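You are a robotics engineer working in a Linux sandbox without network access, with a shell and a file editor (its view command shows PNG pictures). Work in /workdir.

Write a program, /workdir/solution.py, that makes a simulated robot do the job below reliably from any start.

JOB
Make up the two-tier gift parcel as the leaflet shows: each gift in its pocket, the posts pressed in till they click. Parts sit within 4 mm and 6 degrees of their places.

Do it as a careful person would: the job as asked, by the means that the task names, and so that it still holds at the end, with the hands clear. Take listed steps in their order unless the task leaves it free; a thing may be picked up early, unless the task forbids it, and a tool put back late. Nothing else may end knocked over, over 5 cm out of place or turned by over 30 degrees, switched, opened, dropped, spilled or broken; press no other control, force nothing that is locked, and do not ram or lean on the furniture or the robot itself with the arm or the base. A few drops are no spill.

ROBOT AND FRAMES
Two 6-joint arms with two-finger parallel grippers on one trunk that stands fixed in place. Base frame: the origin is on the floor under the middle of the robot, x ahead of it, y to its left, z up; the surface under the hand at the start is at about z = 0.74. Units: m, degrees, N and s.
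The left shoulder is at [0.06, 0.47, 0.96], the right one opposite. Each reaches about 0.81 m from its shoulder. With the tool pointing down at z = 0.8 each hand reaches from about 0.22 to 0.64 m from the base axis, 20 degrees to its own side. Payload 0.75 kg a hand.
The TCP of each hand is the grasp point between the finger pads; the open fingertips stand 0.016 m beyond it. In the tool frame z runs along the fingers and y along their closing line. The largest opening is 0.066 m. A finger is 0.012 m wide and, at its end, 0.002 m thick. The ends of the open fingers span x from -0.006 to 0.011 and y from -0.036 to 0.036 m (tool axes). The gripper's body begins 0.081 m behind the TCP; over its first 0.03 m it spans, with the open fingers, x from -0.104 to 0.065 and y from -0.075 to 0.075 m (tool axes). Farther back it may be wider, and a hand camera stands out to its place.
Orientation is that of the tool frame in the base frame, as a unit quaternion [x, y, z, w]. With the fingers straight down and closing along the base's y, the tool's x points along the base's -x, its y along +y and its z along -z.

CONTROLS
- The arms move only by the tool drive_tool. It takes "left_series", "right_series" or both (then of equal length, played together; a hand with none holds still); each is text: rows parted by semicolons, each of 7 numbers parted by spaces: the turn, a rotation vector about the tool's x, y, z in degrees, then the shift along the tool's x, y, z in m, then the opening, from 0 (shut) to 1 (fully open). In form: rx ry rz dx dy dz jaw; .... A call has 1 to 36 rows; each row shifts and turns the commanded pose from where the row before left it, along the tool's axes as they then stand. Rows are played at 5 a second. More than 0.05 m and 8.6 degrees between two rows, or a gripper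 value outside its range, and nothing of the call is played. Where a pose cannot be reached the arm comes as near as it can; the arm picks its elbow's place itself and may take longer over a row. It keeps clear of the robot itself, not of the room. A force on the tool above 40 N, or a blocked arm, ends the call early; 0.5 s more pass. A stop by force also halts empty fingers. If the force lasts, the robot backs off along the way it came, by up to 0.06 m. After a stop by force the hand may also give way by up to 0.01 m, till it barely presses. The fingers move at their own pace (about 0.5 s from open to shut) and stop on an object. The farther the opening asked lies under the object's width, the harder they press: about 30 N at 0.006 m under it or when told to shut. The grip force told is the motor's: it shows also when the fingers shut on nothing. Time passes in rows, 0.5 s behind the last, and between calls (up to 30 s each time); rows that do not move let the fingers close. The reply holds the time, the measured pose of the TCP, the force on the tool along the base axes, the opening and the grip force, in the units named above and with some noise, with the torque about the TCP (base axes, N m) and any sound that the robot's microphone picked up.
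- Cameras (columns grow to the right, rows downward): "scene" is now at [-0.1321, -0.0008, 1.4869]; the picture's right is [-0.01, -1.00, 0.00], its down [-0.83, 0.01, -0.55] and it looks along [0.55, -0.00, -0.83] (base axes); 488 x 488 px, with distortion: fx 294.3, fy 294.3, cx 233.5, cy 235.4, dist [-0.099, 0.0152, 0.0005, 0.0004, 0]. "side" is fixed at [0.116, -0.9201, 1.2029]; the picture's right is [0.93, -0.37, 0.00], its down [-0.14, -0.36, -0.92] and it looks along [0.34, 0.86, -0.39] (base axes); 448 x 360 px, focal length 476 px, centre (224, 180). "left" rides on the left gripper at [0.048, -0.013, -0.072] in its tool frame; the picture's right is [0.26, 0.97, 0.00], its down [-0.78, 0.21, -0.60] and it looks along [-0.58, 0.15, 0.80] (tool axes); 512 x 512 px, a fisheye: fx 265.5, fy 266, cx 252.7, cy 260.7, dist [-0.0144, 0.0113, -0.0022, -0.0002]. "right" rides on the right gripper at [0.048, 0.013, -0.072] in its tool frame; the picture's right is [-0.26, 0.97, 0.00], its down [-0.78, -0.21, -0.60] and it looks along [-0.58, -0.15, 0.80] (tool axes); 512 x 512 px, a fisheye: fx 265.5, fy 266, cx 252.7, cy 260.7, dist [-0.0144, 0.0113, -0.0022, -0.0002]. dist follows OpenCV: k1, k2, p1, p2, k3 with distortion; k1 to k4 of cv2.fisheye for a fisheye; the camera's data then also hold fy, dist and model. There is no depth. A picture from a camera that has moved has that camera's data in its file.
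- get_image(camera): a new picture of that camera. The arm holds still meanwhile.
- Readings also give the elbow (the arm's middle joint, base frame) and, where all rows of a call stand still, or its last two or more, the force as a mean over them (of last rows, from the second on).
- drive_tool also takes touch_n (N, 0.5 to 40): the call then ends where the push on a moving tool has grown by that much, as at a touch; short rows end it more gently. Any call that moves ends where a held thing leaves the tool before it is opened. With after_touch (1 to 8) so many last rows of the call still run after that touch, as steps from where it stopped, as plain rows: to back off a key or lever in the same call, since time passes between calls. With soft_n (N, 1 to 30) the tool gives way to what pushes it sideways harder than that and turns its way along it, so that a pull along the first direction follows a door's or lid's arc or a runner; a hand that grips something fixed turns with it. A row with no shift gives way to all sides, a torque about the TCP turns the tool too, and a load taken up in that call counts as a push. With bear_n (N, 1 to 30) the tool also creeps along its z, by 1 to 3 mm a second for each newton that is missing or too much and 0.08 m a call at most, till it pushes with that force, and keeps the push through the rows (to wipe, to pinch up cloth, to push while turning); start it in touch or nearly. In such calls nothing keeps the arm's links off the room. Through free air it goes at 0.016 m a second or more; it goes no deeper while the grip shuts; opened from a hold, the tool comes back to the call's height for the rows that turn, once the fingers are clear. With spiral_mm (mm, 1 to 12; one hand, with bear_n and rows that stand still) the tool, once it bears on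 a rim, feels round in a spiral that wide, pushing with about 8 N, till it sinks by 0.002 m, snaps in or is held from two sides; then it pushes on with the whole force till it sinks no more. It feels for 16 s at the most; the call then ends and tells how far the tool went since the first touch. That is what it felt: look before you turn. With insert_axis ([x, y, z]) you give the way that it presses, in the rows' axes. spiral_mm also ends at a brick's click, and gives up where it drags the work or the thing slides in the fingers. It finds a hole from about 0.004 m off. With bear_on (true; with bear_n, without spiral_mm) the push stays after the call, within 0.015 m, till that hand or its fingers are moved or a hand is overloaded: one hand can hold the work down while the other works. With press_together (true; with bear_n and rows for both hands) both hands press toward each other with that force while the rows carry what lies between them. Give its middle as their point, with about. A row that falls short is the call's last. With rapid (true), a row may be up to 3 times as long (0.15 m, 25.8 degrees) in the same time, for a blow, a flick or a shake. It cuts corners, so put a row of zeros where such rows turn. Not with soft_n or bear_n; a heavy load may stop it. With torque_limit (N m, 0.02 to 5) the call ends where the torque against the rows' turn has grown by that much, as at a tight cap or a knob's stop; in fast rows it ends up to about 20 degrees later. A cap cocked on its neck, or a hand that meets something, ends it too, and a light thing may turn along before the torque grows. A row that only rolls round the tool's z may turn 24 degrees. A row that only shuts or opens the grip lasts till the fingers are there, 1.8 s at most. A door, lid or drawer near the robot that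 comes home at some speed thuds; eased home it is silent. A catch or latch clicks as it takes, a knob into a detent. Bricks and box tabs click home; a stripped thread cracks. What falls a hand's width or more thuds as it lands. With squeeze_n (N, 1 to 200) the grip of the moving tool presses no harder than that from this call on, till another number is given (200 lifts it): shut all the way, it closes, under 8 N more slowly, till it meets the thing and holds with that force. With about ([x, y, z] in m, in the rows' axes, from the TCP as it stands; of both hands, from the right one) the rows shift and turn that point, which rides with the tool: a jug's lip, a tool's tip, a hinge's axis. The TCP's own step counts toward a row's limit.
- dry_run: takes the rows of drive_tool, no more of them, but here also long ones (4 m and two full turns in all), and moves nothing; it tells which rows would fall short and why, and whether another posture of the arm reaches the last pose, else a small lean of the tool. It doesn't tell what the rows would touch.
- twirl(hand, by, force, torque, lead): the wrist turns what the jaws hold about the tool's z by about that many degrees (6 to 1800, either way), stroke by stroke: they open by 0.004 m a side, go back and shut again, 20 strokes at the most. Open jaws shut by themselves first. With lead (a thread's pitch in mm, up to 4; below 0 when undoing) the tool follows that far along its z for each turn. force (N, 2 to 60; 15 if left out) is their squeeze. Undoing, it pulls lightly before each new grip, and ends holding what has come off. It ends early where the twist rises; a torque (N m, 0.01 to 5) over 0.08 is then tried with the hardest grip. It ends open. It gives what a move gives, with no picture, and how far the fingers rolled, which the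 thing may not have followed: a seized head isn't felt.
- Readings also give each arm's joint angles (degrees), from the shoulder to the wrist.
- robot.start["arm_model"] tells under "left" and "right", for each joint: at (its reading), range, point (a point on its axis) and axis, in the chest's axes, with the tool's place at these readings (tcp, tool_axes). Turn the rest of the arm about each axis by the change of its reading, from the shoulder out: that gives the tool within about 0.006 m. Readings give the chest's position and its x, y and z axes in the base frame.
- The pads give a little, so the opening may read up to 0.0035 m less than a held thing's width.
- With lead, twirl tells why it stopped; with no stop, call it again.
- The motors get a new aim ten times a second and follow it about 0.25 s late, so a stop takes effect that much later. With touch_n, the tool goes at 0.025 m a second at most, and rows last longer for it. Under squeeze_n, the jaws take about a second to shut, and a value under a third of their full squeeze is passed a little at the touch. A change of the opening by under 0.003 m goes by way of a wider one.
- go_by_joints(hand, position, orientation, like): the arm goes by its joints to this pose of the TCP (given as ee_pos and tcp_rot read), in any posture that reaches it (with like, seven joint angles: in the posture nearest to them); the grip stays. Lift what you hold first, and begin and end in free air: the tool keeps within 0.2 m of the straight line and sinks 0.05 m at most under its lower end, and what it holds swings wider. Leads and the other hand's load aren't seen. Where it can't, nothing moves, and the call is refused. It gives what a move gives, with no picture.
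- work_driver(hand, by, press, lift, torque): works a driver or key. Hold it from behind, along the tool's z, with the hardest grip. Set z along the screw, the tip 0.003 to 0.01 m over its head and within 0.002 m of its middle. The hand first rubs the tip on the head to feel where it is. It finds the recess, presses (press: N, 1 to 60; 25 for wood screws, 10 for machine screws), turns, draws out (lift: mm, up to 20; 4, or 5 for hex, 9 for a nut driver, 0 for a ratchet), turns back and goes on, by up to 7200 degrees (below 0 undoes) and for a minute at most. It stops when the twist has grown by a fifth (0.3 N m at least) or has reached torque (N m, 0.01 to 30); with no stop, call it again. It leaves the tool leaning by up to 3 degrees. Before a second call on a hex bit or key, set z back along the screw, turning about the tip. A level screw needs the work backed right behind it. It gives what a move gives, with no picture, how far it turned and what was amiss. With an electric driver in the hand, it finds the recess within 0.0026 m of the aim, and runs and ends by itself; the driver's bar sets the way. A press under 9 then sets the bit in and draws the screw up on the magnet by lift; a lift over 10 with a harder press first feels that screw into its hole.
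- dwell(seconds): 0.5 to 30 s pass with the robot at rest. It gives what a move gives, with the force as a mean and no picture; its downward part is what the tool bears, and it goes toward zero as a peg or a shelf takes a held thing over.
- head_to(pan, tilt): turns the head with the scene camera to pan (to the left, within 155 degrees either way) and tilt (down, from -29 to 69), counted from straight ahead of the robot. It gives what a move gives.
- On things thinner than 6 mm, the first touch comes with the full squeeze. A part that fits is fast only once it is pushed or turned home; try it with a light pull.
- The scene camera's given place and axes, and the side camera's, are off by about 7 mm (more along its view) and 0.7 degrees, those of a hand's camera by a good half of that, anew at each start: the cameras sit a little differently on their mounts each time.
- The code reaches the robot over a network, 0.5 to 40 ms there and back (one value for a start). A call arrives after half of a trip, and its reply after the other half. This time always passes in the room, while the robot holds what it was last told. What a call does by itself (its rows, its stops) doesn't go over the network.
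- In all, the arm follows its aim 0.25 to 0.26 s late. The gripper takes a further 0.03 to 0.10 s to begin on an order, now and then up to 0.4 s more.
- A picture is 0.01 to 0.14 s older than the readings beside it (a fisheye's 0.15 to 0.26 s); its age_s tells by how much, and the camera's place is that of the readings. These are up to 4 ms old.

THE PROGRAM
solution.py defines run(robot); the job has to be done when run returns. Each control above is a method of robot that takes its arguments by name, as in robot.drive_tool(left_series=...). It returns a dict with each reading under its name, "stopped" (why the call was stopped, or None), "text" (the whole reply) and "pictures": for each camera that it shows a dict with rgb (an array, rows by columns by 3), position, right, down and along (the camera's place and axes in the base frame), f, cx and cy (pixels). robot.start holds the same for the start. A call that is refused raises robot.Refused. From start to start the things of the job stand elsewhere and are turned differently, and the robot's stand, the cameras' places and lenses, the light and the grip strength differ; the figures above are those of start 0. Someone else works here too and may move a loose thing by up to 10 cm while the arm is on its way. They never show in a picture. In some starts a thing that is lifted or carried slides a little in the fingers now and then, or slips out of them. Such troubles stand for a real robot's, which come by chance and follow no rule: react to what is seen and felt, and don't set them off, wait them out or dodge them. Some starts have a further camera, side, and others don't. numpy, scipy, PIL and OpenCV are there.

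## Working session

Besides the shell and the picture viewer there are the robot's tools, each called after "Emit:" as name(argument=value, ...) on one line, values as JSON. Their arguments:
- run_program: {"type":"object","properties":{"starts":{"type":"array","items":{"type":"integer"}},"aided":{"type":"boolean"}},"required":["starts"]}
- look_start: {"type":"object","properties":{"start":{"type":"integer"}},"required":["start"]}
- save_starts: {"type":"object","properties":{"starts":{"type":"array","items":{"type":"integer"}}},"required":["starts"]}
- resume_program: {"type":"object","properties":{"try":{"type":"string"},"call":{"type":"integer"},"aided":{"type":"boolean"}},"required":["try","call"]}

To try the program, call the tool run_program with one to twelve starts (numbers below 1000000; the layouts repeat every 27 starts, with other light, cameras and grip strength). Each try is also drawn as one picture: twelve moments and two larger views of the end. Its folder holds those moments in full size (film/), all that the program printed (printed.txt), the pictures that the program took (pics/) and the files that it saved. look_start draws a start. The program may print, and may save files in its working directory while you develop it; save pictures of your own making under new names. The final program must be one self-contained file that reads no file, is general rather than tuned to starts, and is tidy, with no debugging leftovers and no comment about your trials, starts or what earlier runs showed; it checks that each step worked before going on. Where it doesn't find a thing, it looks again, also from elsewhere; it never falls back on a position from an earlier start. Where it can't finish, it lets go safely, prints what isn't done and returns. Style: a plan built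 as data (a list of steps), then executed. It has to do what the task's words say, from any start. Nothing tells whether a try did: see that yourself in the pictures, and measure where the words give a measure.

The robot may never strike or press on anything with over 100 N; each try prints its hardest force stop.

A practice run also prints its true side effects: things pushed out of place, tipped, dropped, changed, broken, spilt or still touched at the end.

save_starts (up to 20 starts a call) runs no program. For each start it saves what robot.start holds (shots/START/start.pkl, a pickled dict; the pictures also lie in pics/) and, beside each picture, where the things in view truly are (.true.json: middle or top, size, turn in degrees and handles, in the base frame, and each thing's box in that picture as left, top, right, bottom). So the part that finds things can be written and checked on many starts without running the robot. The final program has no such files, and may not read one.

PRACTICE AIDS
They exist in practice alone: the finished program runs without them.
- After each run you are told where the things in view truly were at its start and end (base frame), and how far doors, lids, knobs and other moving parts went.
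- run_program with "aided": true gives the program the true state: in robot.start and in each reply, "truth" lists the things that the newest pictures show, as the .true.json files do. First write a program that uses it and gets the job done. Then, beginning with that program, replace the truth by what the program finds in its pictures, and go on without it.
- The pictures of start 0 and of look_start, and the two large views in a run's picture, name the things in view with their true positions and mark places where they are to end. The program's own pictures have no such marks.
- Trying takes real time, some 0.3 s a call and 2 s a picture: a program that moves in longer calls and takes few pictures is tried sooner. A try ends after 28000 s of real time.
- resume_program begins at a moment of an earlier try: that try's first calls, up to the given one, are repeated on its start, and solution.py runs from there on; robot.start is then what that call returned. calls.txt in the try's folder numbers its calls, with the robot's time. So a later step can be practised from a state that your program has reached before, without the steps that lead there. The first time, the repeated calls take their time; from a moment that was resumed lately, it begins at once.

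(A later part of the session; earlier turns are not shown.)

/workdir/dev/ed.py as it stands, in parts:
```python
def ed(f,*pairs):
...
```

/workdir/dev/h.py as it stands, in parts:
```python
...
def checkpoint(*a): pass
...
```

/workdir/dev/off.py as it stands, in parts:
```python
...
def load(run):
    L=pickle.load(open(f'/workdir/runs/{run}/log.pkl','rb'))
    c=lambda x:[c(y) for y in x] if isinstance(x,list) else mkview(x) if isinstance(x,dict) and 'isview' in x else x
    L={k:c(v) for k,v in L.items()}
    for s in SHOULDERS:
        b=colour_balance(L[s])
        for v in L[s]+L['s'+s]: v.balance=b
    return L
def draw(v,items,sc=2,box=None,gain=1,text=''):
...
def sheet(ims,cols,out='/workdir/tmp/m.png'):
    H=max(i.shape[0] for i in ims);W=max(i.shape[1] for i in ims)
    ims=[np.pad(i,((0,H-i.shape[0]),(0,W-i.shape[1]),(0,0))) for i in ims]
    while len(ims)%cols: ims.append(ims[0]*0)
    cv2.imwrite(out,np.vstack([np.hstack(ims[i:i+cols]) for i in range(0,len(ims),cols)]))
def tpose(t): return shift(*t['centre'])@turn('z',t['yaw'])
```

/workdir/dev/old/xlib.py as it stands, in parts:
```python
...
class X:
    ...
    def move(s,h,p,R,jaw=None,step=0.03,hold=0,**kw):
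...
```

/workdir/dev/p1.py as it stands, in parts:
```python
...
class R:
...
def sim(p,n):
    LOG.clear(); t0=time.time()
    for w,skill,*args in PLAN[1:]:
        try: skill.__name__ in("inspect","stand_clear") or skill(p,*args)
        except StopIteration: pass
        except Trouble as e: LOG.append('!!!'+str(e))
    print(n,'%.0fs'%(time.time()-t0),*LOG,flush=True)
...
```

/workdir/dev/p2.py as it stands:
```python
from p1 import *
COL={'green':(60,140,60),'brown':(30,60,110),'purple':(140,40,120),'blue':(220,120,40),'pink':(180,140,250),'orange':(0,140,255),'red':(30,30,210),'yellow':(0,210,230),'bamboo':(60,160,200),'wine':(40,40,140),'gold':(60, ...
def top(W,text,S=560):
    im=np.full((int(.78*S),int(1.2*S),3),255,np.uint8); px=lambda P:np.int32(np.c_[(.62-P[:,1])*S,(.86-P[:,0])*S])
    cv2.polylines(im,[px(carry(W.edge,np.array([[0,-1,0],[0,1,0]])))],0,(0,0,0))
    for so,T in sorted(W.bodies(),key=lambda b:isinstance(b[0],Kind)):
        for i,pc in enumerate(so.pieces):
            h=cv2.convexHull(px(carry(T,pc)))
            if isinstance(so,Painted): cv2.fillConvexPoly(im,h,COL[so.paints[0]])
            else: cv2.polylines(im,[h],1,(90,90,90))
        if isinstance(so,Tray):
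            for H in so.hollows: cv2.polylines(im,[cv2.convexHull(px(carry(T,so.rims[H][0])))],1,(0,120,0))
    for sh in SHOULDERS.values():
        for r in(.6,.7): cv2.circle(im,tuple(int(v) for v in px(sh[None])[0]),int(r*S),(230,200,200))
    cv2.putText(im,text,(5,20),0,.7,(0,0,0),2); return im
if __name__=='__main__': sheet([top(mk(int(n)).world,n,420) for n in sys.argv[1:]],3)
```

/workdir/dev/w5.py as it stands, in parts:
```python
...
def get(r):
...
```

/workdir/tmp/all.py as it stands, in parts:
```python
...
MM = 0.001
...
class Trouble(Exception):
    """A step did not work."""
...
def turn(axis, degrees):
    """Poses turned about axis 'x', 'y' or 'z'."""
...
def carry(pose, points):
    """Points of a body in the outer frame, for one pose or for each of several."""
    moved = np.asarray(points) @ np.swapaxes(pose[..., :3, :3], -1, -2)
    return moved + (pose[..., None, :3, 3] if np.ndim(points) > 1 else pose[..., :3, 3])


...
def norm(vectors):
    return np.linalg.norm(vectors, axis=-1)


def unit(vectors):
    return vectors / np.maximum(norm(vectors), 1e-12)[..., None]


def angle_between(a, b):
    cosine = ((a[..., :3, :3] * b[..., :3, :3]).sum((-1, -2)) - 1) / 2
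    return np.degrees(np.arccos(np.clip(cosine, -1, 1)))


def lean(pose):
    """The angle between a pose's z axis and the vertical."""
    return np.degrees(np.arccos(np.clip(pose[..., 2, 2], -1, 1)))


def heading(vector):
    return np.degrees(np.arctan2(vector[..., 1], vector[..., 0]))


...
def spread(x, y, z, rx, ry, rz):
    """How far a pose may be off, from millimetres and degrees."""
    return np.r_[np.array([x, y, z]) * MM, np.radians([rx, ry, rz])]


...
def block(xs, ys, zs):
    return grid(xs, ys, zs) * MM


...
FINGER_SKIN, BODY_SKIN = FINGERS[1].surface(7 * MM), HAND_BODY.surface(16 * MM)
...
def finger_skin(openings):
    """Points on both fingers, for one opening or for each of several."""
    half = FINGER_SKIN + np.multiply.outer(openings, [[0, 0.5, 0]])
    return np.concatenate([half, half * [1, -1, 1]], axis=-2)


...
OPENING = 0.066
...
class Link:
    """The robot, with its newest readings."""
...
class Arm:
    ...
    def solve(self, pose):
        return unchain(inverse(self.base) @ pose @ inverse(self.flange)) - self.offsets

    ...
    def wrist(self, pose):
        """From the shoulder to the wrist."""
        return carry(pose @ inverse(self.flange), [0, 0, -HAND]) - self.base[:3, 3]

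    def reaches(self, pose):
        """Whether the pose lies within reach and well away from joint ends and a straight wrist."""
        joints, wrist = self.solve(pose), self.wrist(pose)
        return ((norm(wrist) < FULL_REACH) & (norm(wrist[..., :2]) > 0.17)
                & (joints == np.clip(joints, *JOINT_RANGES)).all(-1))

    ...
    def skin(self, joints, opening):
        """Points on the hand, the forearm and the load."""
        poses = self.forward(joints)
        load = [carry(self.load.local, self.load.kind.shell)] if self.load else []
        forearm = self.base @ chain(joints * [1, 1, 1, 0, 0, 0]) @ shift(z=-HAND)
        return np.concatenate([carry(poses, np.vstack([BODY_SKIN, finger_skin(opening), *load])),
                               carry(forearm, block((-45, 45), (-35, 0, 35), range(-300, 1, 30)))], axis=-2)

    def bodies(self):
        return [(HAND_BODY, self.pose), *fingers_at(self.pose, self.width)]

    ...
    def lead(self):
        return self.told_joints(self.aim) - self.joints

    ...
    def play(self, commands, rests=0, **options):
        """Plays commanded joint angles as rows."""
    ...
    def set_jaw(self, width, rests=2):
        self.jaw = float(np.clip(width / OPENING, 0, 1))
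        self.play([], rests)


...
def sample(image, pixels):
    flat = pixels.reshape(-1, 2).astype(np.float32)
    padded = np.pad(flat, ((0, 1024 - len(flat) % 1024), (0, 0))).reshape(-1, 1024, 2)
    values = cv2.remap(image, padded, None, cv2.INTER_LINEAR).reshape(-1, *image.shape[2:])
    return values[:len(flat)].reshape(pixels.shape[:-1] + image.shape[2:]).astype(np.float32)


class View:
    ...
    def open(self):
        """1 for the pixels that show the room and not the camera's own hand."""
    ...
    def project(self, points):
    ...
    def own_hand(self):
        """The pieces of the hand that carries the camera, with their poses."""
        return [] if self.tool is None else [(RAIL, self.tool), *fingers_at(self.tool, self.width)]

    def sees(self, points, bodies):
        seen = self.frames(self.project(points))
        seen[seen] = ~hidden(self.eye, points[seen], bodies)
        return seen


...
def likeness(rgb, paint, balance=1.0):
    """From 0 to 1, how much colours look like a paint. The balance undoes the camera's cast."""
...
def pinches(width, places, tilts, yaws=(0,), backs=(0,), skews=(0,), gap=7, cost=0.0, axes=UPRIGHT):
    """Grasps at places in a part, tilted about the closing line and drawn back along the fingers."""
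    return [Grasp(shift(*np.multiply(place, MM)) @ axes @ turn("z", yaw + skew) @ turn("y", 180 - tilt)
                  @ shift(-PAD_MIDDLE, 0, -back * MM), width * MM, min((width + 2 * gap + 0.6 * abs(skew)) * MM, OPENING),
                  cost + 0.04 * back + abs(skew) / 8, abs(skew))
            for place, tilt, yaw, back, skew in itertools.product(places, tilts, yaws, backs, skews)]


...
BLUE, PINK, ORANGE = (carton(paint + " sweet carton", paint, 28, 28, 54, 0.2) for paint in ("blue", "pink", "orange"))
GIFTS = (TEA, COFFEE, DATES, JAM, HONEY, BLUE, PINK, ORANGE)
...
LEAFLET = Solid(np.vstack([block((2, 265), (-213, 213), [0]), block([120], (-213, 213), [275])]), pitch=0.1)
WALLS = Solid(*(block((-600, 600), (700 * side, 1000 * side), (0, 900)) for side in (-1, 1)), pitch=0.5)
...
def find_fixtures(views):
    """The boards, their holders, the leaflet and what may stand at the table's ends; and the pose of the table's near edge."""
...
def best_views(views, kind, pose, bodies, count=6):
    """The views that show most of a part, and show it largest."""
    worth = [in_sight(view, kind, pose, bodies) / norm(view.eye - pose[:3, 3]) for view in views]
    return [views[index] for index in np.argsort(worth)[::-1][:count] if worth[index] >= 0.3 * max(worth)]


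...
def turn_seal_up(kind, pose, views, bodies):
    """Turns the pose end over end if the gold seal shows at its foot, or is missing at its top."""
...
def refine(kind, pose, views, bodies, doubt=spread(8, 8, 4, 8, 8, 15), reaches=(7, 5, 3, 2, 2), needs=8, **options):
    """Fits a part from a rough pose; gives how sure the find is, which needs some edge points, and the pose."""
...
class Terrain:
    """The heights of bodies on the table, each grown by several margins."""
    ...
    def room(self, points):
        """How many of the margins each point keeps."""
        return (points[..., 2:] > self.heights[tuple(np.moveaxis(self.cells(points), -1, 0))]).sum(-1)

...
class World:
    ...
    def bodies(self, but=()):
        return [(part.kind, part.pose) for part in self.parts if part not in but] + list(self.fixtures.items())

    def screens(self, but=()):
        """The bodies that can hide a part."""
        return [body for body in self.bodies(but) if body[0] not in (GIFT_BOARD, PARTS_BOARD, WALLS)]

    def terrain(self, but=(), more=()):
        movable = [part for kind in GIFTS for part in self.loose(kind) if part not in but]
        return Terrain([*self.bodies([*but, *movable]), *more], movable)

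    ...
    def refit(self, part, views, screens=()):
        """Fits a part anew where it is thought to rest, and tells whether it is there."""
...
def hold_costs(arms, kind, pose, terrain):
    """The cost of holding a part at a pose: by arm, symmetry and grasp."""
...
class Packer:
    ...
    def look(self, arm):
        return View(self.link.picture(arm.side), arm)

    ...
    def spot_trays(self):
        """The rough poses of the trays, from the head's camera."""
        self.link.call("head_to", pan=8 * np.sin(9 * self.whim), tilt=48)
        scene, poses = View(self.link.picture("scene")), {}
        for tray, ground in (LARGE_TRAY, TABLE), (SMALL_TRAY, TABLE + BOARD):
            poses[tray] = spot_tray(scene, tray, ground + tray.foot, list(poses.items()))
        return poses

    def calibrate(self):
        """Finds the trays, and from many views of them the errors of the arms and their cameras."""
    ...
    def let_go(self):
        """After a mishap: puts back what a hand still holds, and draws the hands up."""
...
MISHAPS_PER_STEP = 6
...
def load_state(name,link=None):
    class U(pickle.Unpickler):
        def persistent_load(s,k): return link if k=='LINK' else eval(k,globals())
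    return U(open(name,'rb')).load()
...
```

```bash
cd /workdir/dev; cat ed.py; cat > e1.py <<'E'
from ed import ed
ed('f_','''    def resting(self, rest, place):''','''    def flat_side(self, pose):
        """The direction in the part that would point up, if it fell flat from a pose."""
        up = pose[2, :3]
        return unit(up * [1, 1, 0]) if not self.turns and abs(up[2]) < 0.5 else np.sign(up) * (abs(up) == abs(up).max())

    def resting(self, rest, place):''',
'"brown": [((12, 24)','"brown": [((10, 24)')
ed('h_','''        flat = unit(up * [1, 1, 0]) if not kind.turns and abs(up[2]) < 0.5 else np.sign(up) * (abs(up) == abs(up).max())
''','',
'''        up = pose[2, :3]
''','''        up, flat = pose[2, :3], kind.flat_side(pose)
''',
'''        else:
            doubts = spread(2, 2, 1, *[2 if settled is None else 0.4] * 2, 3), spread(8, 8, 4, 6, 6, 12)
''','''        elif settled is None:
            doubts = spread(2, 2, 1, 2, 2, 3), spread(8, 8, 4, 6, 6, 12)
        else:
            doubts = spread(2, 2, 1, 0.4, 0.4, 3), spread(8, 8, 1, 0.4, 0.4, 12), spread(8, 8, 4, 6, 6, 12)
''')
ed('g_','''def turn_seal_up(…return pose if evidence >= 0 else pose @ turn("y", 180)
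''','''def turn_seal_up(kind, pose, views, bodies):
    """Turns the pose end over end if the gold seal shows at its foot, or is missing at its top."""
    evidence = 3 * pose[2, 2]
    for view, end in itertools.product(views, (1, -1)):
        points = carry(pose, block((-4, 0, 4), (-4, 0, 4), [end * kind.seal / MM]))
        sight = view.eye - points.mean(0)
        facing = end * unit(sight) @ pose[:3, 2]
        if facing > 0.2 and view.sees(points, [*bodies, *view.own_hand()]).all():
            gold = likeness(sample(view.rgb, view.project(points)), "gold", view.balance).mean()
            evidence += end * np.clip(6 * gold - 0.5, -1, 1) * facing / norm(sight)
    return pose if evidence >= 0 else pose @ turn("y", 180)


def plausibility(kind, pose):
    """Less than 1 for a part that leans, or that lies on a narrow side."""
    flat = kind.flat_side(pose)
    return (1.0 if flat @ pose[2, :3] > 0.99 else 0.75) * (0.8 if kind.turns == 2 and flat[0] else 1.0)
''',
'''def track(…return far if far[0] > lead * near[0] + 0.03 else near
''','''def track(kind, pose, views, bodies, doubts, lead=1.15, **options):
    """Fits a part with the first of several growing doubts, unless a larger one suits the views better by a clear lead."""
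    best = refine(kind, pose, views, bodies, doubts[0], **options)
    track.loose = 0  #D
    for rank, doubt in enumerate(doubts[1:], 1):
        found = refine(kind, pose, views, bodies, doubt, (18, 14, 10, 7, 4, 3, 2), 60, **options)
        if found[0] > lead ** rank * best[0] + 0.03:
            best = found
            track.loose = rank  #D
    return best
''',
'''    sureness, pose = max([refine(kind, pose, views, bodies) for score, pose in guesses if score > floor],
                         key=first, default=(0.0, None))
''','''    finds = [refine(kind, pose, views, bodies) for score, pose in guesses if score > floor]
    sureness, pose = max([(sureness * plausibility(kind, pose), pose) for sureness, pose in finds], key=first, default=(0.0, None))
''')
ed('a_','''    """A step did not work."""
''','''    """A step did not work."""


class Shifted(Trouble):
    """A part is a little away from where a move was planned for."""
''')
ed('j_','''        if abs(arm.joints - joints).max() > 1.8:
''','''        if norm(arm.skin(arm.joints, OPENING) - arm.skin(joints, OPENING))[:len(BODY_SKIN)].max() > 14 * MM:
''',
'''        views = [self.look(arm)]
        if not world.refit(part, views):
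            raise Trouble(f"the {part.kind.name} has moved")
        tool = part.pose @ grasp.pose
''','''        if not world.refit(part, [self.look(arm)]):
            world.forget(part)
            raise Trouble(f"the {part.kind.name} has moved")
        planned, tool = tool, part.pose @ grasp.pose
        if norm((tool - planned)[:3, 3]) > 5 * MM or angle_between(tool, planned) > 4:
            raise Shifted(f"the {part.kind.name} is not quite where it was")
''',
'''        arm.set_jaw(0)
''','''        if norm((arm.pose - tool)[:3, 3]) > 7 * MM:
            raise Trouble(f"the fingers do not get to the {part.kind.name}")
        arm.set_jaw(0)
''',
'''        if not self.world.refit(move.part, [self.look(move.arm)]):
''','''        if not self.world.refit(move.part, [self.look(move.arm)]):
            self.world.forget(move.part)
''',
'''        while seat.clicks and self.link.clicks == clicks and arm.push < 14:
            arm.play(''','''        for _ in range(15 * seat.clicks):
            if self.link.clicks > clicks or arm.push > 22:
                break
            arm.play(''',
'''        self.whim = 0.0             # grows with each failure, so that another grasp is tried
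''','''        self.whim = 0.0             # grows with each failure, so that another grasp is tried
        self.sides = itertools.cycle((0, 1, -1, 0.5, -0.5))     # each survey looks from another side
''',
'''    def spot_trays(self):''','''    def spot_trays(self, side):''',
'pan=8 * np.sin(9 * self.whim)','pan=8 * side',
'    def calibrate(self):','    def calibrate(self, side):',
'self.spot_trays(), []','self.spot_trays(side), []',
'''        world, views = self.world, [] if self.world.parts else self.calibrate()
''','''        world, side = self.world, next(self.sides)
        views = [] if world.parts else self.calibrate(side)
''',
'40 * np.sin(9 * self.whim))','35 * side)',
'''    mishaps, index = Counter(), 0
    while…    return plan[index:]
''','''    mishaps, index = Counter(), 0
    while index < len(plan) and mishaps[index] < MISHAPS_PER_STEP:
        words, skill, *arguments = plan[index]
        try:
            checkpoint(packer,words)  #D
            skill(packer, *arguments)
            index += 1
        except Shifted:
            print('  SHIFTED')  #D
            mishaps[index] += 0.2
        except Trouble as trouble:
            print(f"Could not {words}: {trouble}.")
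            packer.whim = 0.5 * int(mishaps[index])
            mishaps[index], index = mishaps[index] + 1, 0
            packer.recover()
    return plan[index:index + 1] + plan[max(index + 1, *mishaps, 0):]
''',
'''    def line_up(''','''    def recover(self):
        for _ in range(3):
            with contextlib.suppress(Trouble):
                return self.let_go()

    def line_up(''')
ed('h_','''    def seated(self, seat):''','''    def forget(self, part):
        """Leaves a part to be sought anew; a tray is sought where it was."""
        if not isinstance(part.kind, Tray):
            self.parts.remove(part)

    def seated(self, seat):''')
ed('j_','''                world.parts.remove(part)
''','''                world.forget(part)
''')
E
python3 e1.py; grep -n "sides\|def save_state" -A0 src/*.py h.py; cat h.py | head -40
```

```text
def ed(f,*pairs):
    p='/workdir/dev/src/'+f if '/' not in f else f
    import glob; p=glob.glob(p+'*')[0]; s=open(p).read()
    for a,b in zip(pairs[::2],pairs[1::2]):
        if '…' in a:
            x,y=a.split('…'); assert s.count(x)==1,(s.count(x),x); i=s.index(x); j=s.index(y,i+len(x))+len(y) if y else len(s); s=s[:i]+b+s[j:]
        else:
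            assert s.count(a)==1,(s.count(a),a); s=s.replace(a,b)
    open(p,'w').write(s)
src/c_shapes.py:13:def drum(radius, low, high, sides=16):
src/c_shapes.py:14:    return np.vstack([ring(radius, sides) + [0, 0, z] for z in (low, high)]) * MM
--
src/f_kinds.py:115:        sides = [side[self.probes] @ np.swapaxes(poses[..., :3, :3], -1, -2) for side in (self.one_side, self.other_side)]
--
src/f_kinds.py:118:            one, other = ((sight * side).sum(-1) for side in sides)
--
src/f_kinds.py:254:    """The pieces of the arch on both sides of its grip, which is at the origin."""
--
src/j_packer.py:32:        self.sides = itertools.cycle((0, 1, -1, 0.5, -0.5))     # each survey looks from another side
--
src/j_packer.py:85:        """Two views of an arm's load and of the rim below it, taken by the other arm from unlike sides."""
--
src/j_packer.py:157:        world, side = self.world, next(self.sides)
--
src/j_packer.py:186:        """Views of a tray from four sides."""
--
src/j_packer.py:200:        """Looks at the parcel from four sides, and checks that the parts sit in their seats."""
--
h.py:6:def save_state(obj,name):

import pickle,sys,time,os
def _names():
    N={id(v):k for k,v in globals().items() if isinstance(v,(type,Solid)) and getattr(v,'__module__',None)==__name__ or k in('UPRIGHT','ON_FACE','ON_SIDE')}
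    N.update({id(s):'SEATS[%d]'%i for i,s in enumerate(globals().get('SEATS',[]))}); return N
def save_state(obj,name):
    N=_names()
    class P(pickle.Pickler):
        dispatch_table={View:_rv}
        def persistent_id(s,o): return 'LINK' if isinstance(o,Link) else N.get(id(o))
    P(open(name,'wb')).dump(obj)
def load_state(name,link=None):
    class U(pickle.Unpickler):
        def persistent_load(s,k): return link if k=='LINK' else eval(k,globals())
    return U(open(name,'rb')).load()
def quiet():
    sys.stdout=open('out.txt','w',buffering=1); np.set_printoptions(precision=1,suppress=True,linewidth=200)
def six(T): return untwist(T)*[1000,1000,1000,57.3,57.3,57.3]
def off(A,B): return np.r_[(A[:3,3]-B[:3,3])*1e3,six(A@inverse(B))[3:]].round(1)
def trace(*a): print(*a)
def shot(*a): pass
import copyreg
def _rv(s): return copyreg.__newobj__,(View,),{k:({} if k=="maps" else v) for k,v in s.__dict__.items() if k!="open"}
def keep(*a): pass
def checkpoint(*a): pass
def trace_move(m,tag):
    T=[m.part.pose@m.grasp.pose,m.way[-1]@m.grasp.pose]
    trace(' %s %s %s cost %.1f w%.0f'%(tag.upper(),m.part.kind.name,m.arm.side,m.cost,m.grasp.width*1e3),*['(%.0f %.0f l%.0f y%.0f) tilt %.0f'%(*(P[:2,3]*1e3),lean(P),heading(P[:3,0]),180-lean(t)) for P,t in zip((m.part.pose,m.way[-1]),T)],[b.kind.name for b in m.blockers] or '')
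```

```bash
cd /workdir/dev; cat > e1.py <<'E'
from ed import ed
ed('j_','''        self.sides = itertools.cycle((0, 1, -1, 0.5, -0.5))     # each survey looks from another side
''','''        self.surveys = 0            # each one looks from another side
''',
'''        world, side = self.world, next(self.sides)
''','''        world, side = self.world, np.sin(2 * self.surveys)
        self.surveys += 1
''')
E
python3 e1.py; cat > p5.py <<'E'
from p2 import *
import re
num=lambda f:int(re.findall(r'\d+',f)[-1])
def state(r,n=None):
    r=glob.glob('/workdir/runs/'+r)[0]
    p=load_state(r+'/cp/%d.pkl'%n if n else sorted(glob.glob(r+'/cp/*.pkl'),key=num)[1],Link(R(0))); p.__class__=P
    if WALLS not in p.world.fixtures: p.world.fixtures,p.world.edge=find_fixtures(load_state(min(glob.glob(r+'/survey_*.pkl'),key=num)))
    return p
if __name__=='__main__':
  for a in sys.argv[1:]:
    if a!='v': r,*n=a.split(':'); sim(state(r,*map(int,n)),a)
E
(python3 p5.py 036_start83 036_start90:109 > ../tmp/a.txt 2>&1; python3 w5.py h0 >> ../tmp/a.txt 2>&1 ) & (python3 p5.py 035_start54 036_start93; python3 w5.py h1) ; wait; cat ../tmp/a.txt
```

```text
035_start54 23s site(386 -11 -90 c6.5 b0 r t6) dat:R9.1[66,66] ora:L7.1[42,48] blu:L12.8[20,20] blu:L5.6[42,48]
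036_start93 18s site(475 29 180 c16.9 b2 l t12) -jam:L3.3[1,0] site(475 29 180 c15.7 b1 l t12) -pin:L3.3[0,0] site(475 29 180 c14.5 b0 l t12) tea:L4.9[42,42] pos:R5.1[48,48] blu:L6.0[48,48] pin:L5.0[42,42] sig:R6.3[30,30] !!!no way is found to bring the arch to its place
c29 47s miss ['blue sweet carton'] [] ['blue s/sweet car [ 6.  1. -1.] t96/50'] low jam 0.43 blue0.23 rej jam 0.06 blue0.05 cof 0.67
c40 45s miss [] [] ['coffee/coffee ca [ 1.  0. -4.] t97/90'] low jam 0.43 rej jam 0.06 coff0.01 cof 0.52
c50 57s miss ['coffee carton', 'jam jar', 'honey jar', 'arch'] [] ['blue s/sweet car [-3.  1. -3.] t0/0', 'honey /small hon [ 1. -3. -0.] t13/0'] low coff0.32 arch0.32 jam 0.28 hone0.25 rej coff0.12 coff0.08 arch0.04 cof 0.32
c53 29s miss ['honey jar'] [] [] low hone0.35 rej hone0.05 cof 0.82
034_start14 24s miss [] [] ['blue s/sweet car [-3.  2. -2.] t1/0', 'jam ja/small jam [-4.  2.  0.] t0/0', 'pink s/sweet car [-3.  3. -2.] t0/0', 'blue s/sweet car [-3.  2. -1.] t1/0', 'jam ja/small jam [-4.  2.  1.] t1/0', 'coffee/coffee ca [-4.  2. -1.] t0/0'] low rej coff0.02 cof 0.56
035_start54 38s miss [] [] ['orange/sweet car [ 9.  0. -3.] t90/90', 'tea ca/tea carto [ 9. -0. -1.] t0/0', 'date c/date cart [ 8. -2. -1.] t0/0', 'sign/greeting  [ 5. -2. -1.] t3/0', 'pink s/sweet car [ 8.  0. -2.] t1/0', 'pink s/sweet car [10. -1. -1.] t4/0', 'coffee/coffee ca [ 9. -1. -1.] t1/0', 'blue s/sweet car [ 8. -1. -2.] t1/0', 'honey /small hon [ 9. -1. -1.] t1/0', 'jam ja/small jam [ 8.  0. -1.] t1/0', 'blue s/sweet car [ 8. -2. -2.] t91/90', 'honey /small hon [ 9. -2. -0.] t16/17', 'jam ja/small jam [ 8. -0. -1.] t15/15'] low jam 0.42 rej jam 0.08 cof 0.61
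036_start83 41s miss ['honey jar', 'blue sweet carton'] [] ['date c/date cart [ 2. -3. -1.] t0/0', 'coffee/coffee ca [ 4. -4. -1.] t0/0', 'sign/greeting  [-2. -6.  0.] t4/0', 'pink s/sweet car [ 3. -5. -1.] t0/0', 'pink s/sweet car [ 4. -4. -2.] t0/0', 'honey /small hon [ 2. -6. -0.] t2/0', 'jam ja/small jam [ 4. -4.  0.] t0/0', 'blue s/sweet car [ 2. -5. -1.] t1/0', 'orange/sweet car [ 3. -3. -2.] t1/0', 'jam ja/small jam [ 2. -4. -0.] t2/0', 'honey /small hon [ 4. -4. -1.] t89/90', 'blue s/sweet car [ 0. -6.  1.] t104/50'] low arch0.41 hone0.38 blue0.24 rej arch0.17 arch0.08 arch0.07 cof 0.73
036_start92 28s miss [] [] ['orange/sweet car [-4.  0. -1.] t2/0', 'pink s/sweet car [-4.  1. -1.] t1/0', 'blue s/sweet car [-4.  0. -1.] t0/0', 'coffee/coffee ca [-2.  0. -3.] t5/0'] low rej post0.05 cof 0.46
036_start83 35s site(388 -70 -90 c21.5 b1 r t0) -tea:L3.3[0,0] site(388 -70 -90 c20.3 b0 r t0) dat:L5.0[48,48] hon:L5.1[36,36] hon:L7.0[35,54] blu:L8.4[17,18] blu:R5.0[42,42] pin:L5.1[42,42] !!!no way is found to bring the blue sweet carton to its place
036_start90:109 38s site(377 -74 -90 c18.1 b2 r t0) -cof:L3.6[6,6] site(377 -74 -90 c16.9 b1 r t0) -pin:L3.3[1,0] site(377 -74 -90 c15.7 b0 r t0) dat:L5.0[48,48] tea:L4.7[36,36] hon:R5.9[42,42] blu:L8.4[18,18] blu:R5.0[42,42] pin:L5.0[42,42] blu:L10.2[24,24] blu:L5.6[42,48]
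c27 42s miss [] [] ['orange/sweet car [-5.  0. -0.] t89/90'] low jam 0.39 rej jam 0.03 cof 0.57
c39 44s miss ['blue sweet carton'] [] [] low jam 0.38 rej jam 0.06 coff0.02 cof 0.53
c46 32s miss [] [] [] low jam 0.41 rej jam 0.03 cof 0.66
c52 34s miss ['coffee carton'] [] [] low jam 0.44 coff0.39 rej coff0.01 coff0.00 cof 0.39
029_start10 24s miss [] [] [] low jam 0.43 jam 0.41 rej cof 0.59
034_start7 41s miss [] [] ['orange/sweet car [ 1.  5. -2.] t1/0', 'sign/greeting  [ 7.  5. -0.] t3/0', 'date c/date cart [ 2.  6. -2.] t0/0', 'blue s/sweet car [ 3.  6. -1.] t0/0', 'blue s/sweet car [ 1.  6. -1.] t0/0', 'pink s/sweet car [ 2.  5. -2.] t0/0', 'coffee/coffee ca [ 2.  4. -2.] t0/0', 'tea ca/tea carto [ 2.  4. -3.] t0/0', 'jam ja/small jam [ 2.  5. -1.] t1/0', 'honey /small hon [ 4.  4. -2.] t4/0', 'pink s/sweet car [ 2.  6. -2.] t0/0', 'jam ja/small jam [-0.  5. -0.] t0/0', 'honey /small hon [ 3.  3. -2.] t12/15'] low hone0.42 rej cof 0.57
035_start67 35s miss [] [] ['date c/date cart [-3.  2. -1.] t0/0', 'orange/sweet car [-3.  3. -2.] t0/0'] low blue0.43 jam 0.42 rej coff0.05 cof 0.59
036_start90 28s miss [] [] [] low rej cof 0.73
036_start93 28s miss [] [] ['tea ca/tea carto [-1.  5. -2.] t0/0', 'orange/sweet car [-2.  6. -2.] t1/0', 'pink s/sweet car [ 1.  3. -2.] t0/0', 'date c/date cart [-1.  6. -2.] t0/0', 'sign/greeting  [4. 5. 0.] t4/0', 'honey /small hon [-3.  5. -1.] t1/0', 'pink s/sweet car [-3.  5. -2.] t2/0', 'coffee/coffee ca [-2.  6. -2.] t0/0', 'blue s/sweet car [-3.  4. -2.] t1/0', 'blue s/sweet car [-2.  4. -3.] t2/0', 'honey /small hon [-4.  5. -1.] t1/0', 'jam ja/small jam [-3.  4. -1.] t0/0'] low rej cof 0.55
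```

```bash
cd /workdir/dev; cat > w6.py <<'E'
from w5 import *
from p5 import state,top
W,V,T=get('/workdir/runs/036_start83')
t=[t for t in T if t['tilt']==50][0]; print(t); X=tpose(t); ims=[]
p=state('036_start83'); q=min(p.world.parts,key=lambda q:norm(q.pose[:3,3]-X[:3,3]))
for v in best_views(V,BLUE,X,W.screens()):
    u=np.clip(v.project(X[:3,3]),60,450).astype(int); box=(u[0]-60,u[1]-60,u[0]+60,u[1]+60)
    ims+=[draw(v,[(BLUE,q.pose)],2.5,box,1.3)]
sheet(ims,3,'/workdir/tmp/m1.png'); a=cv2.imread('/workdir/tmp/m1.png'); sheet([a,top(p.world,'83',700)],2)
E
python3 w6.py
```

```text
{'name': 'sweet carton', 'centre': [0.675, 0.062, 0.767], 'size': [0.028, 0.028, 0.054], 'yaw': -123.0, 'tilt': 50, 'foot_top_z': [0.739, 0.795], 'box': [218, 133, 239, 155]}
```

View /workdir/tmp/m.png

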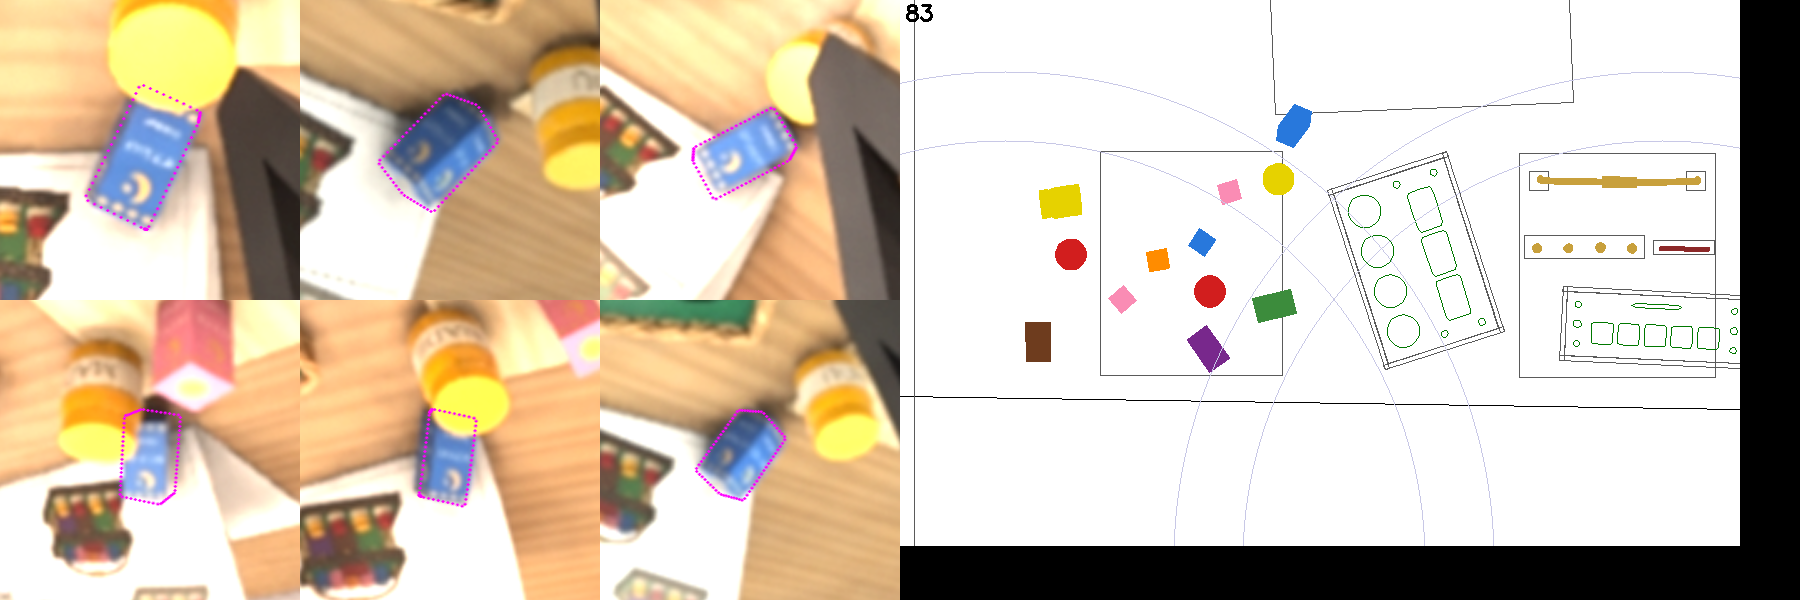

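```bash
cd /workdir/dev; cat > w6.py <<'E'
from p5 import *
p=state('036_start83'); W=p.world; q=[q for q in W.parts if q.kind is BLUE and lean(q.pose)>20][0]
print(q.pose, W.fixtures[LEAFLET][:3,3], heading(W.fixtures[LEAFLET][:3,0]))
for drop in (0,1):
    if drop: del W.fixtures[LEAFLET]
    h=hold_costs(p.arms,BLUE,q.pose,W.terrain([q]))
    I=np.argwhere(np.isfinite(h)); print(len(I))
    for a,s,g in sorted(I,key=lambda i:h[tuple(i)])[:14]:
        G=BLUE.grasps[g]; T=q.pose@BLUE.symmetries[s]@G.pose
        print(a,s,g,'%.1f'%h[a,s,g],G.skew,G.pose[:3,3]*1e3,G.pose[:3,2],'tilt %.0f'%(180-lean(T)),'wr %.3f'%norm(p.arms[a].wrist(T)))
E
python3 w6.py; grep -n "def finger_skin" -B32 -A12 src/c_shapes.py
```

```text
[[ 0.35 -0.75  0.56  0.68]
 [ 0.9   0.11 -0.42  0.06]
 [ 0.26  0.65  0.71  0.77]
 [ 0.    0.    0.    1.  ]] [ 0.7  -0.13  0.74] 2.2500000000000004
0
0
72-            rim = rim[(self.piece[rim] == index) | ~pierces(planes, eye, self.points[rim], -0.1 * MM, beyond=9.0)]
73-        return self.points[rim], self.tangents[rim], (self.one_side + self.other_side)[rim], self.piece[rim]
74-
75-
76-def hidden(eye, points, bodies):
77-    """Which of the points lie behind bodies, which are pairs of a solid and its pose."""
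78-    behind = np.zeros(len(points), bool)
79-    for solid, pose in bodies:
80-        back = inverse(pose)
81-        behind[~behind] = solid.hides(carry(back, eye), carry(back, points[~behind]), 2.2 * MM)
82-    return behind
83-
84-
85-def finger(side):
86-    """The tip and the root of a finger of the shut hand."""
87-    sections = [block(xs, side * np.array(ys), [z]) for xs, ys, z in (
88-        ((-1.5, 8), (0, 3.1), 15.6), ((-16, 16), (0, 19), -20), ((-30, 30), (0, 29), -47), ((-24, 24), (0, 29), -70))]
89-    return Solid(np.vstack(sections[:2]), np.vstack(sections[1:]))
90-
91-
92-FINGERS = {side: finger(side) for side in (-1, 1)}
93-RAIL = Solid(block((-38, 25), (-78, 78), (-100, -68)), pitch=6 * MM)
94-HAND_BODY = Solid(*RAIL.pieces, block((-108, -38), (-25, 25), (-135, -85)), block((25, 68), (-34, 34), (-105, -58)),
95-                  drum(45, -245, -100, 12), pitch=8 * MM)
96-FINGER_SKIN, BODY_SKIN = FINGERS[1].surface(7 * MM), HAND_BODY.surface(16 * MM)
97-PAD_MIDDLE = 2.4 * MM
98-
99-
100-def fingers_at(tool, width):
101-    return [(solid, tool @ shift(y=side * width / 2)) for side, solid in FINGERS.items()]
102-
103-
104:def finger_skin(openings):
105-    """Points on both fingers, for one opening or for each of several."""
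106-    half = FINGER_SKIN + np.multiply.outer(openings, [[0, 0.5, 0]])
107-    return np.concatenate([half, half * [1, -1, 1]], axis=-2)
108-
109-
110-class FingerTips:
111-    """The edges of the open fingertips as the hand's own camera sees them."""
112-
113-    EDGES = (((8.0, 3.1, 15.6), (15.1, 18.9, -20), (0, 1, 0.5), 14),
114-             ((8.0, 0, 15.6), (-1.5, 0, 15.6), (0, 0, 1), 6),
115-             ((-1.5, 0, 15.6), (-14.7, 3.7, -20), (-1, -1, 0), 14))
116-    SWELL = 0.001
```

```bash
cd /workdir/dev; cat > w6.py <<'E'
from p5 import *
p=state('036_start83'); W=p.world; q=[q for q in W.parts if q.kind is BLUE and lean(q.pose)>20][0]
BLUE.grasps=pinches(28,[(0,0,11),(0,0,0),(0,0,-11)],range(-180,180,3),backs=(0,6,11),skews=(-12,0,12))
for drop in (0,1):
    if drop: del W.fixtures[LEAFLET]
    h=hold_costs(p.arms,BLUE,q.pose,Terrain(W.bodies([x for x in W.parts if x.kind in GIFTS])))
    I=np.argwhere(np.isfinite(h)); print(len(I))
    for a,s,g in sorted(I,key=lambda i:h[tuple(i)])[:12]:
        G=BLUE.grasps[g]; T=q.pose@BLUE.symmetries[s]@G.pose
        print(a,s,g,'%.1f'%h[a,s,g],G.skew,G.pose[:3,3]*1e3,G.pose[:3,2],'tilt %.0f'%(180-lean(T)),'wr %.3f'%norm(p.arms[a].wrist(T)),p.arms[a].solve(T).round())
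E
python3 w6.py
```

```text
0
0
```

```bash
cd /workdir/dev; cat > w6.py <<'E'
from p5 import *
p=state('036_start83'); W=p.world; q=[q for q in W.parts if q.kind is BLUE and lean(q.pose)>20][0]
ter=Terrain(W.bodies([x for x in W.parts if x.kind in GIFTS]))
for a in p.arms:
 for s in range(4):
  for G in pinches(28,[(0,0,0)],range(-180,180,6),backs=(6,)):
    T=q.pose@BLUE.symmetries[s]@G.pose
    if T[2,2]<-.3 and norm(a.wrist(T))<.615: print(a.side,s,'tilt %.0f'%(180-lean(T)),'wr %.3f'%norm(a.wrist(T)),a.solve(T).round(),a.reaches(T),'y_z %.2f'%T[2,1],ter.room(carry(T,finger_skin(G.opening))).min(),ter.room(carry(T,BODY_SKIN)).min(),carry(T,BODY_SKIN)[:,2].min().round(3))
E
python3 w6.py
```

```text
left 1 tilt 72 wr 0.580 [-39.  75.  46. 116.  26.  71.] False y_z -0.26 0 0 0.685
left 1 tilt 67 wr 0.585 [-39.  74.  43.  93.  24.  93.] False y_z -0.26 2 0 0.698
left 1 tilt 61 wr 0.592 [-39.  75.  37.  68.  27. 117.] False y_z -0.26 3 0 0.711
left 1 tilt 55 wr 0.602 [-39.  79.  26.  47.  35. 139.] False y_z -0.26 3 0 0.725
left 1 tilt 50 wr 0.614 [-39.  84.  12.  35.  46. 152.] False y_z -0.26 3 0 0.739
left 3 tilt 55 wr 0.603 [-39.  80.  23.  44.  36. -38.] False y_z 0.26 3 0 0.742
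left 3 tilt 61 wr 0.593 [-39.  75.  36.  65.  27. -59.] False y_z 0.26 3 0 0.733
left 3 tilt 67 wr 0.585 [-39.  74.  42.  90.  24. -85.] False y_z 0.26 3 0 0.724
left 3 tilt 72 wr 0.580 [ -39.   74.   46.  115.   25. -108.] False y_z 0.26 1 0 0.716
```

```bash
cd /workdir; grep -A9 "FILL date" runs/036_start92/out.txt | grep -v -E "land|shot" | cut -c1-170 | head -24; python3 -c "
import pickle;s=pickle.load(open('shots/0/start.pkl','rb'));m=s['arm_model']['left'];print([j['range'] for j in m['joints']] if 'joints' in m else m)"
```

```text
 FILL date carton left cost 12.8 w56 (700 423 l92 y91) tilt 22 (544 374 l90 y180) tilt 24 
  refit date carton 1 0.78 [ 1.1 -0.5 -0.9  0.1 -1.5 -0.1]  
  at grasp [-2.6  0.5 -5.   0.3  0.9  0.4] F 1.4
  closed 54.0 of 56.0 [-2.4  0.3 -5.   0.3  0.9  0.3]
  in hand 1 0.69 [ 0.4  1.1 -0.2  0.2 -0.7  0.2] w 54.0 
--
 FILL date carton left cost 6.2 w56 (544 374 l90 y-179) tilt 30 (420 -68 l0 y90) tilt 60 
  refit date carton 1 0.80 [-0.  -0.3  0.4  0.1  0.  -0.1]  
  at grasp [ 1.3  1.1 -0.3  0.1 -0.3 -0.1] F 2.5
  closed 53.9 of 56.0 [ 2.   1.2 -0.4  0.1 -0.6 -0. ]
  in hand 1 0.65 [-1.8  0.1  0.7  0.   0.1  0. ] w 53.9 
  refit large tray 1 0.78 [-0.7  0.2 -1.4 -0.2  0.1 -0. ]  
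  refit large tray 3 0.62 [ 0.4 -0.4  1.1  0.  -0.1  0.1]  
{'at': [52.17, 18.08, 0.0, 72.81, -0.02, 89.86, 52.12], 'range': [[-175.0, 175.0], [-104.0, 70.0], [0.0, 0.0], [2.0, 178.0], [-175.0, 175.0], [-105.0, 126.0], [-175.0, 175.0]], 'point': [[0.06, 0.47, -0.048], [0.06, 0.47, 0.0], [0.06, 0.47, 0.0], [0.1518, 0.3517, 0.2667], [0.2745, 0.1938, 0.2636], [0.3358, 0.1148, 0.262], [0.335, 0.1159, 0.1573]], 'axis': [[0.0, 0.0, -1.0], [0.7898, 0.6133, 0.0], [0.0, 0.0, 0.0], [0.7898, 0.6133, 0.0], [-0.6132, 0.7897, 0.0156], [0.7898, 0.6133, 0.0004], [0.0077, -0.0106, 0.9999]], 'slides': [False, False, False, False, False, False, False], 'tcp': [0.3343, 0.1169, 0.0623], 'tool_axes': [[-1.0, 0.0001, 0.0069], [0.0002, 0.9999, 0.0106], [-0.0069, 0.0106, -0.9999]]}
```

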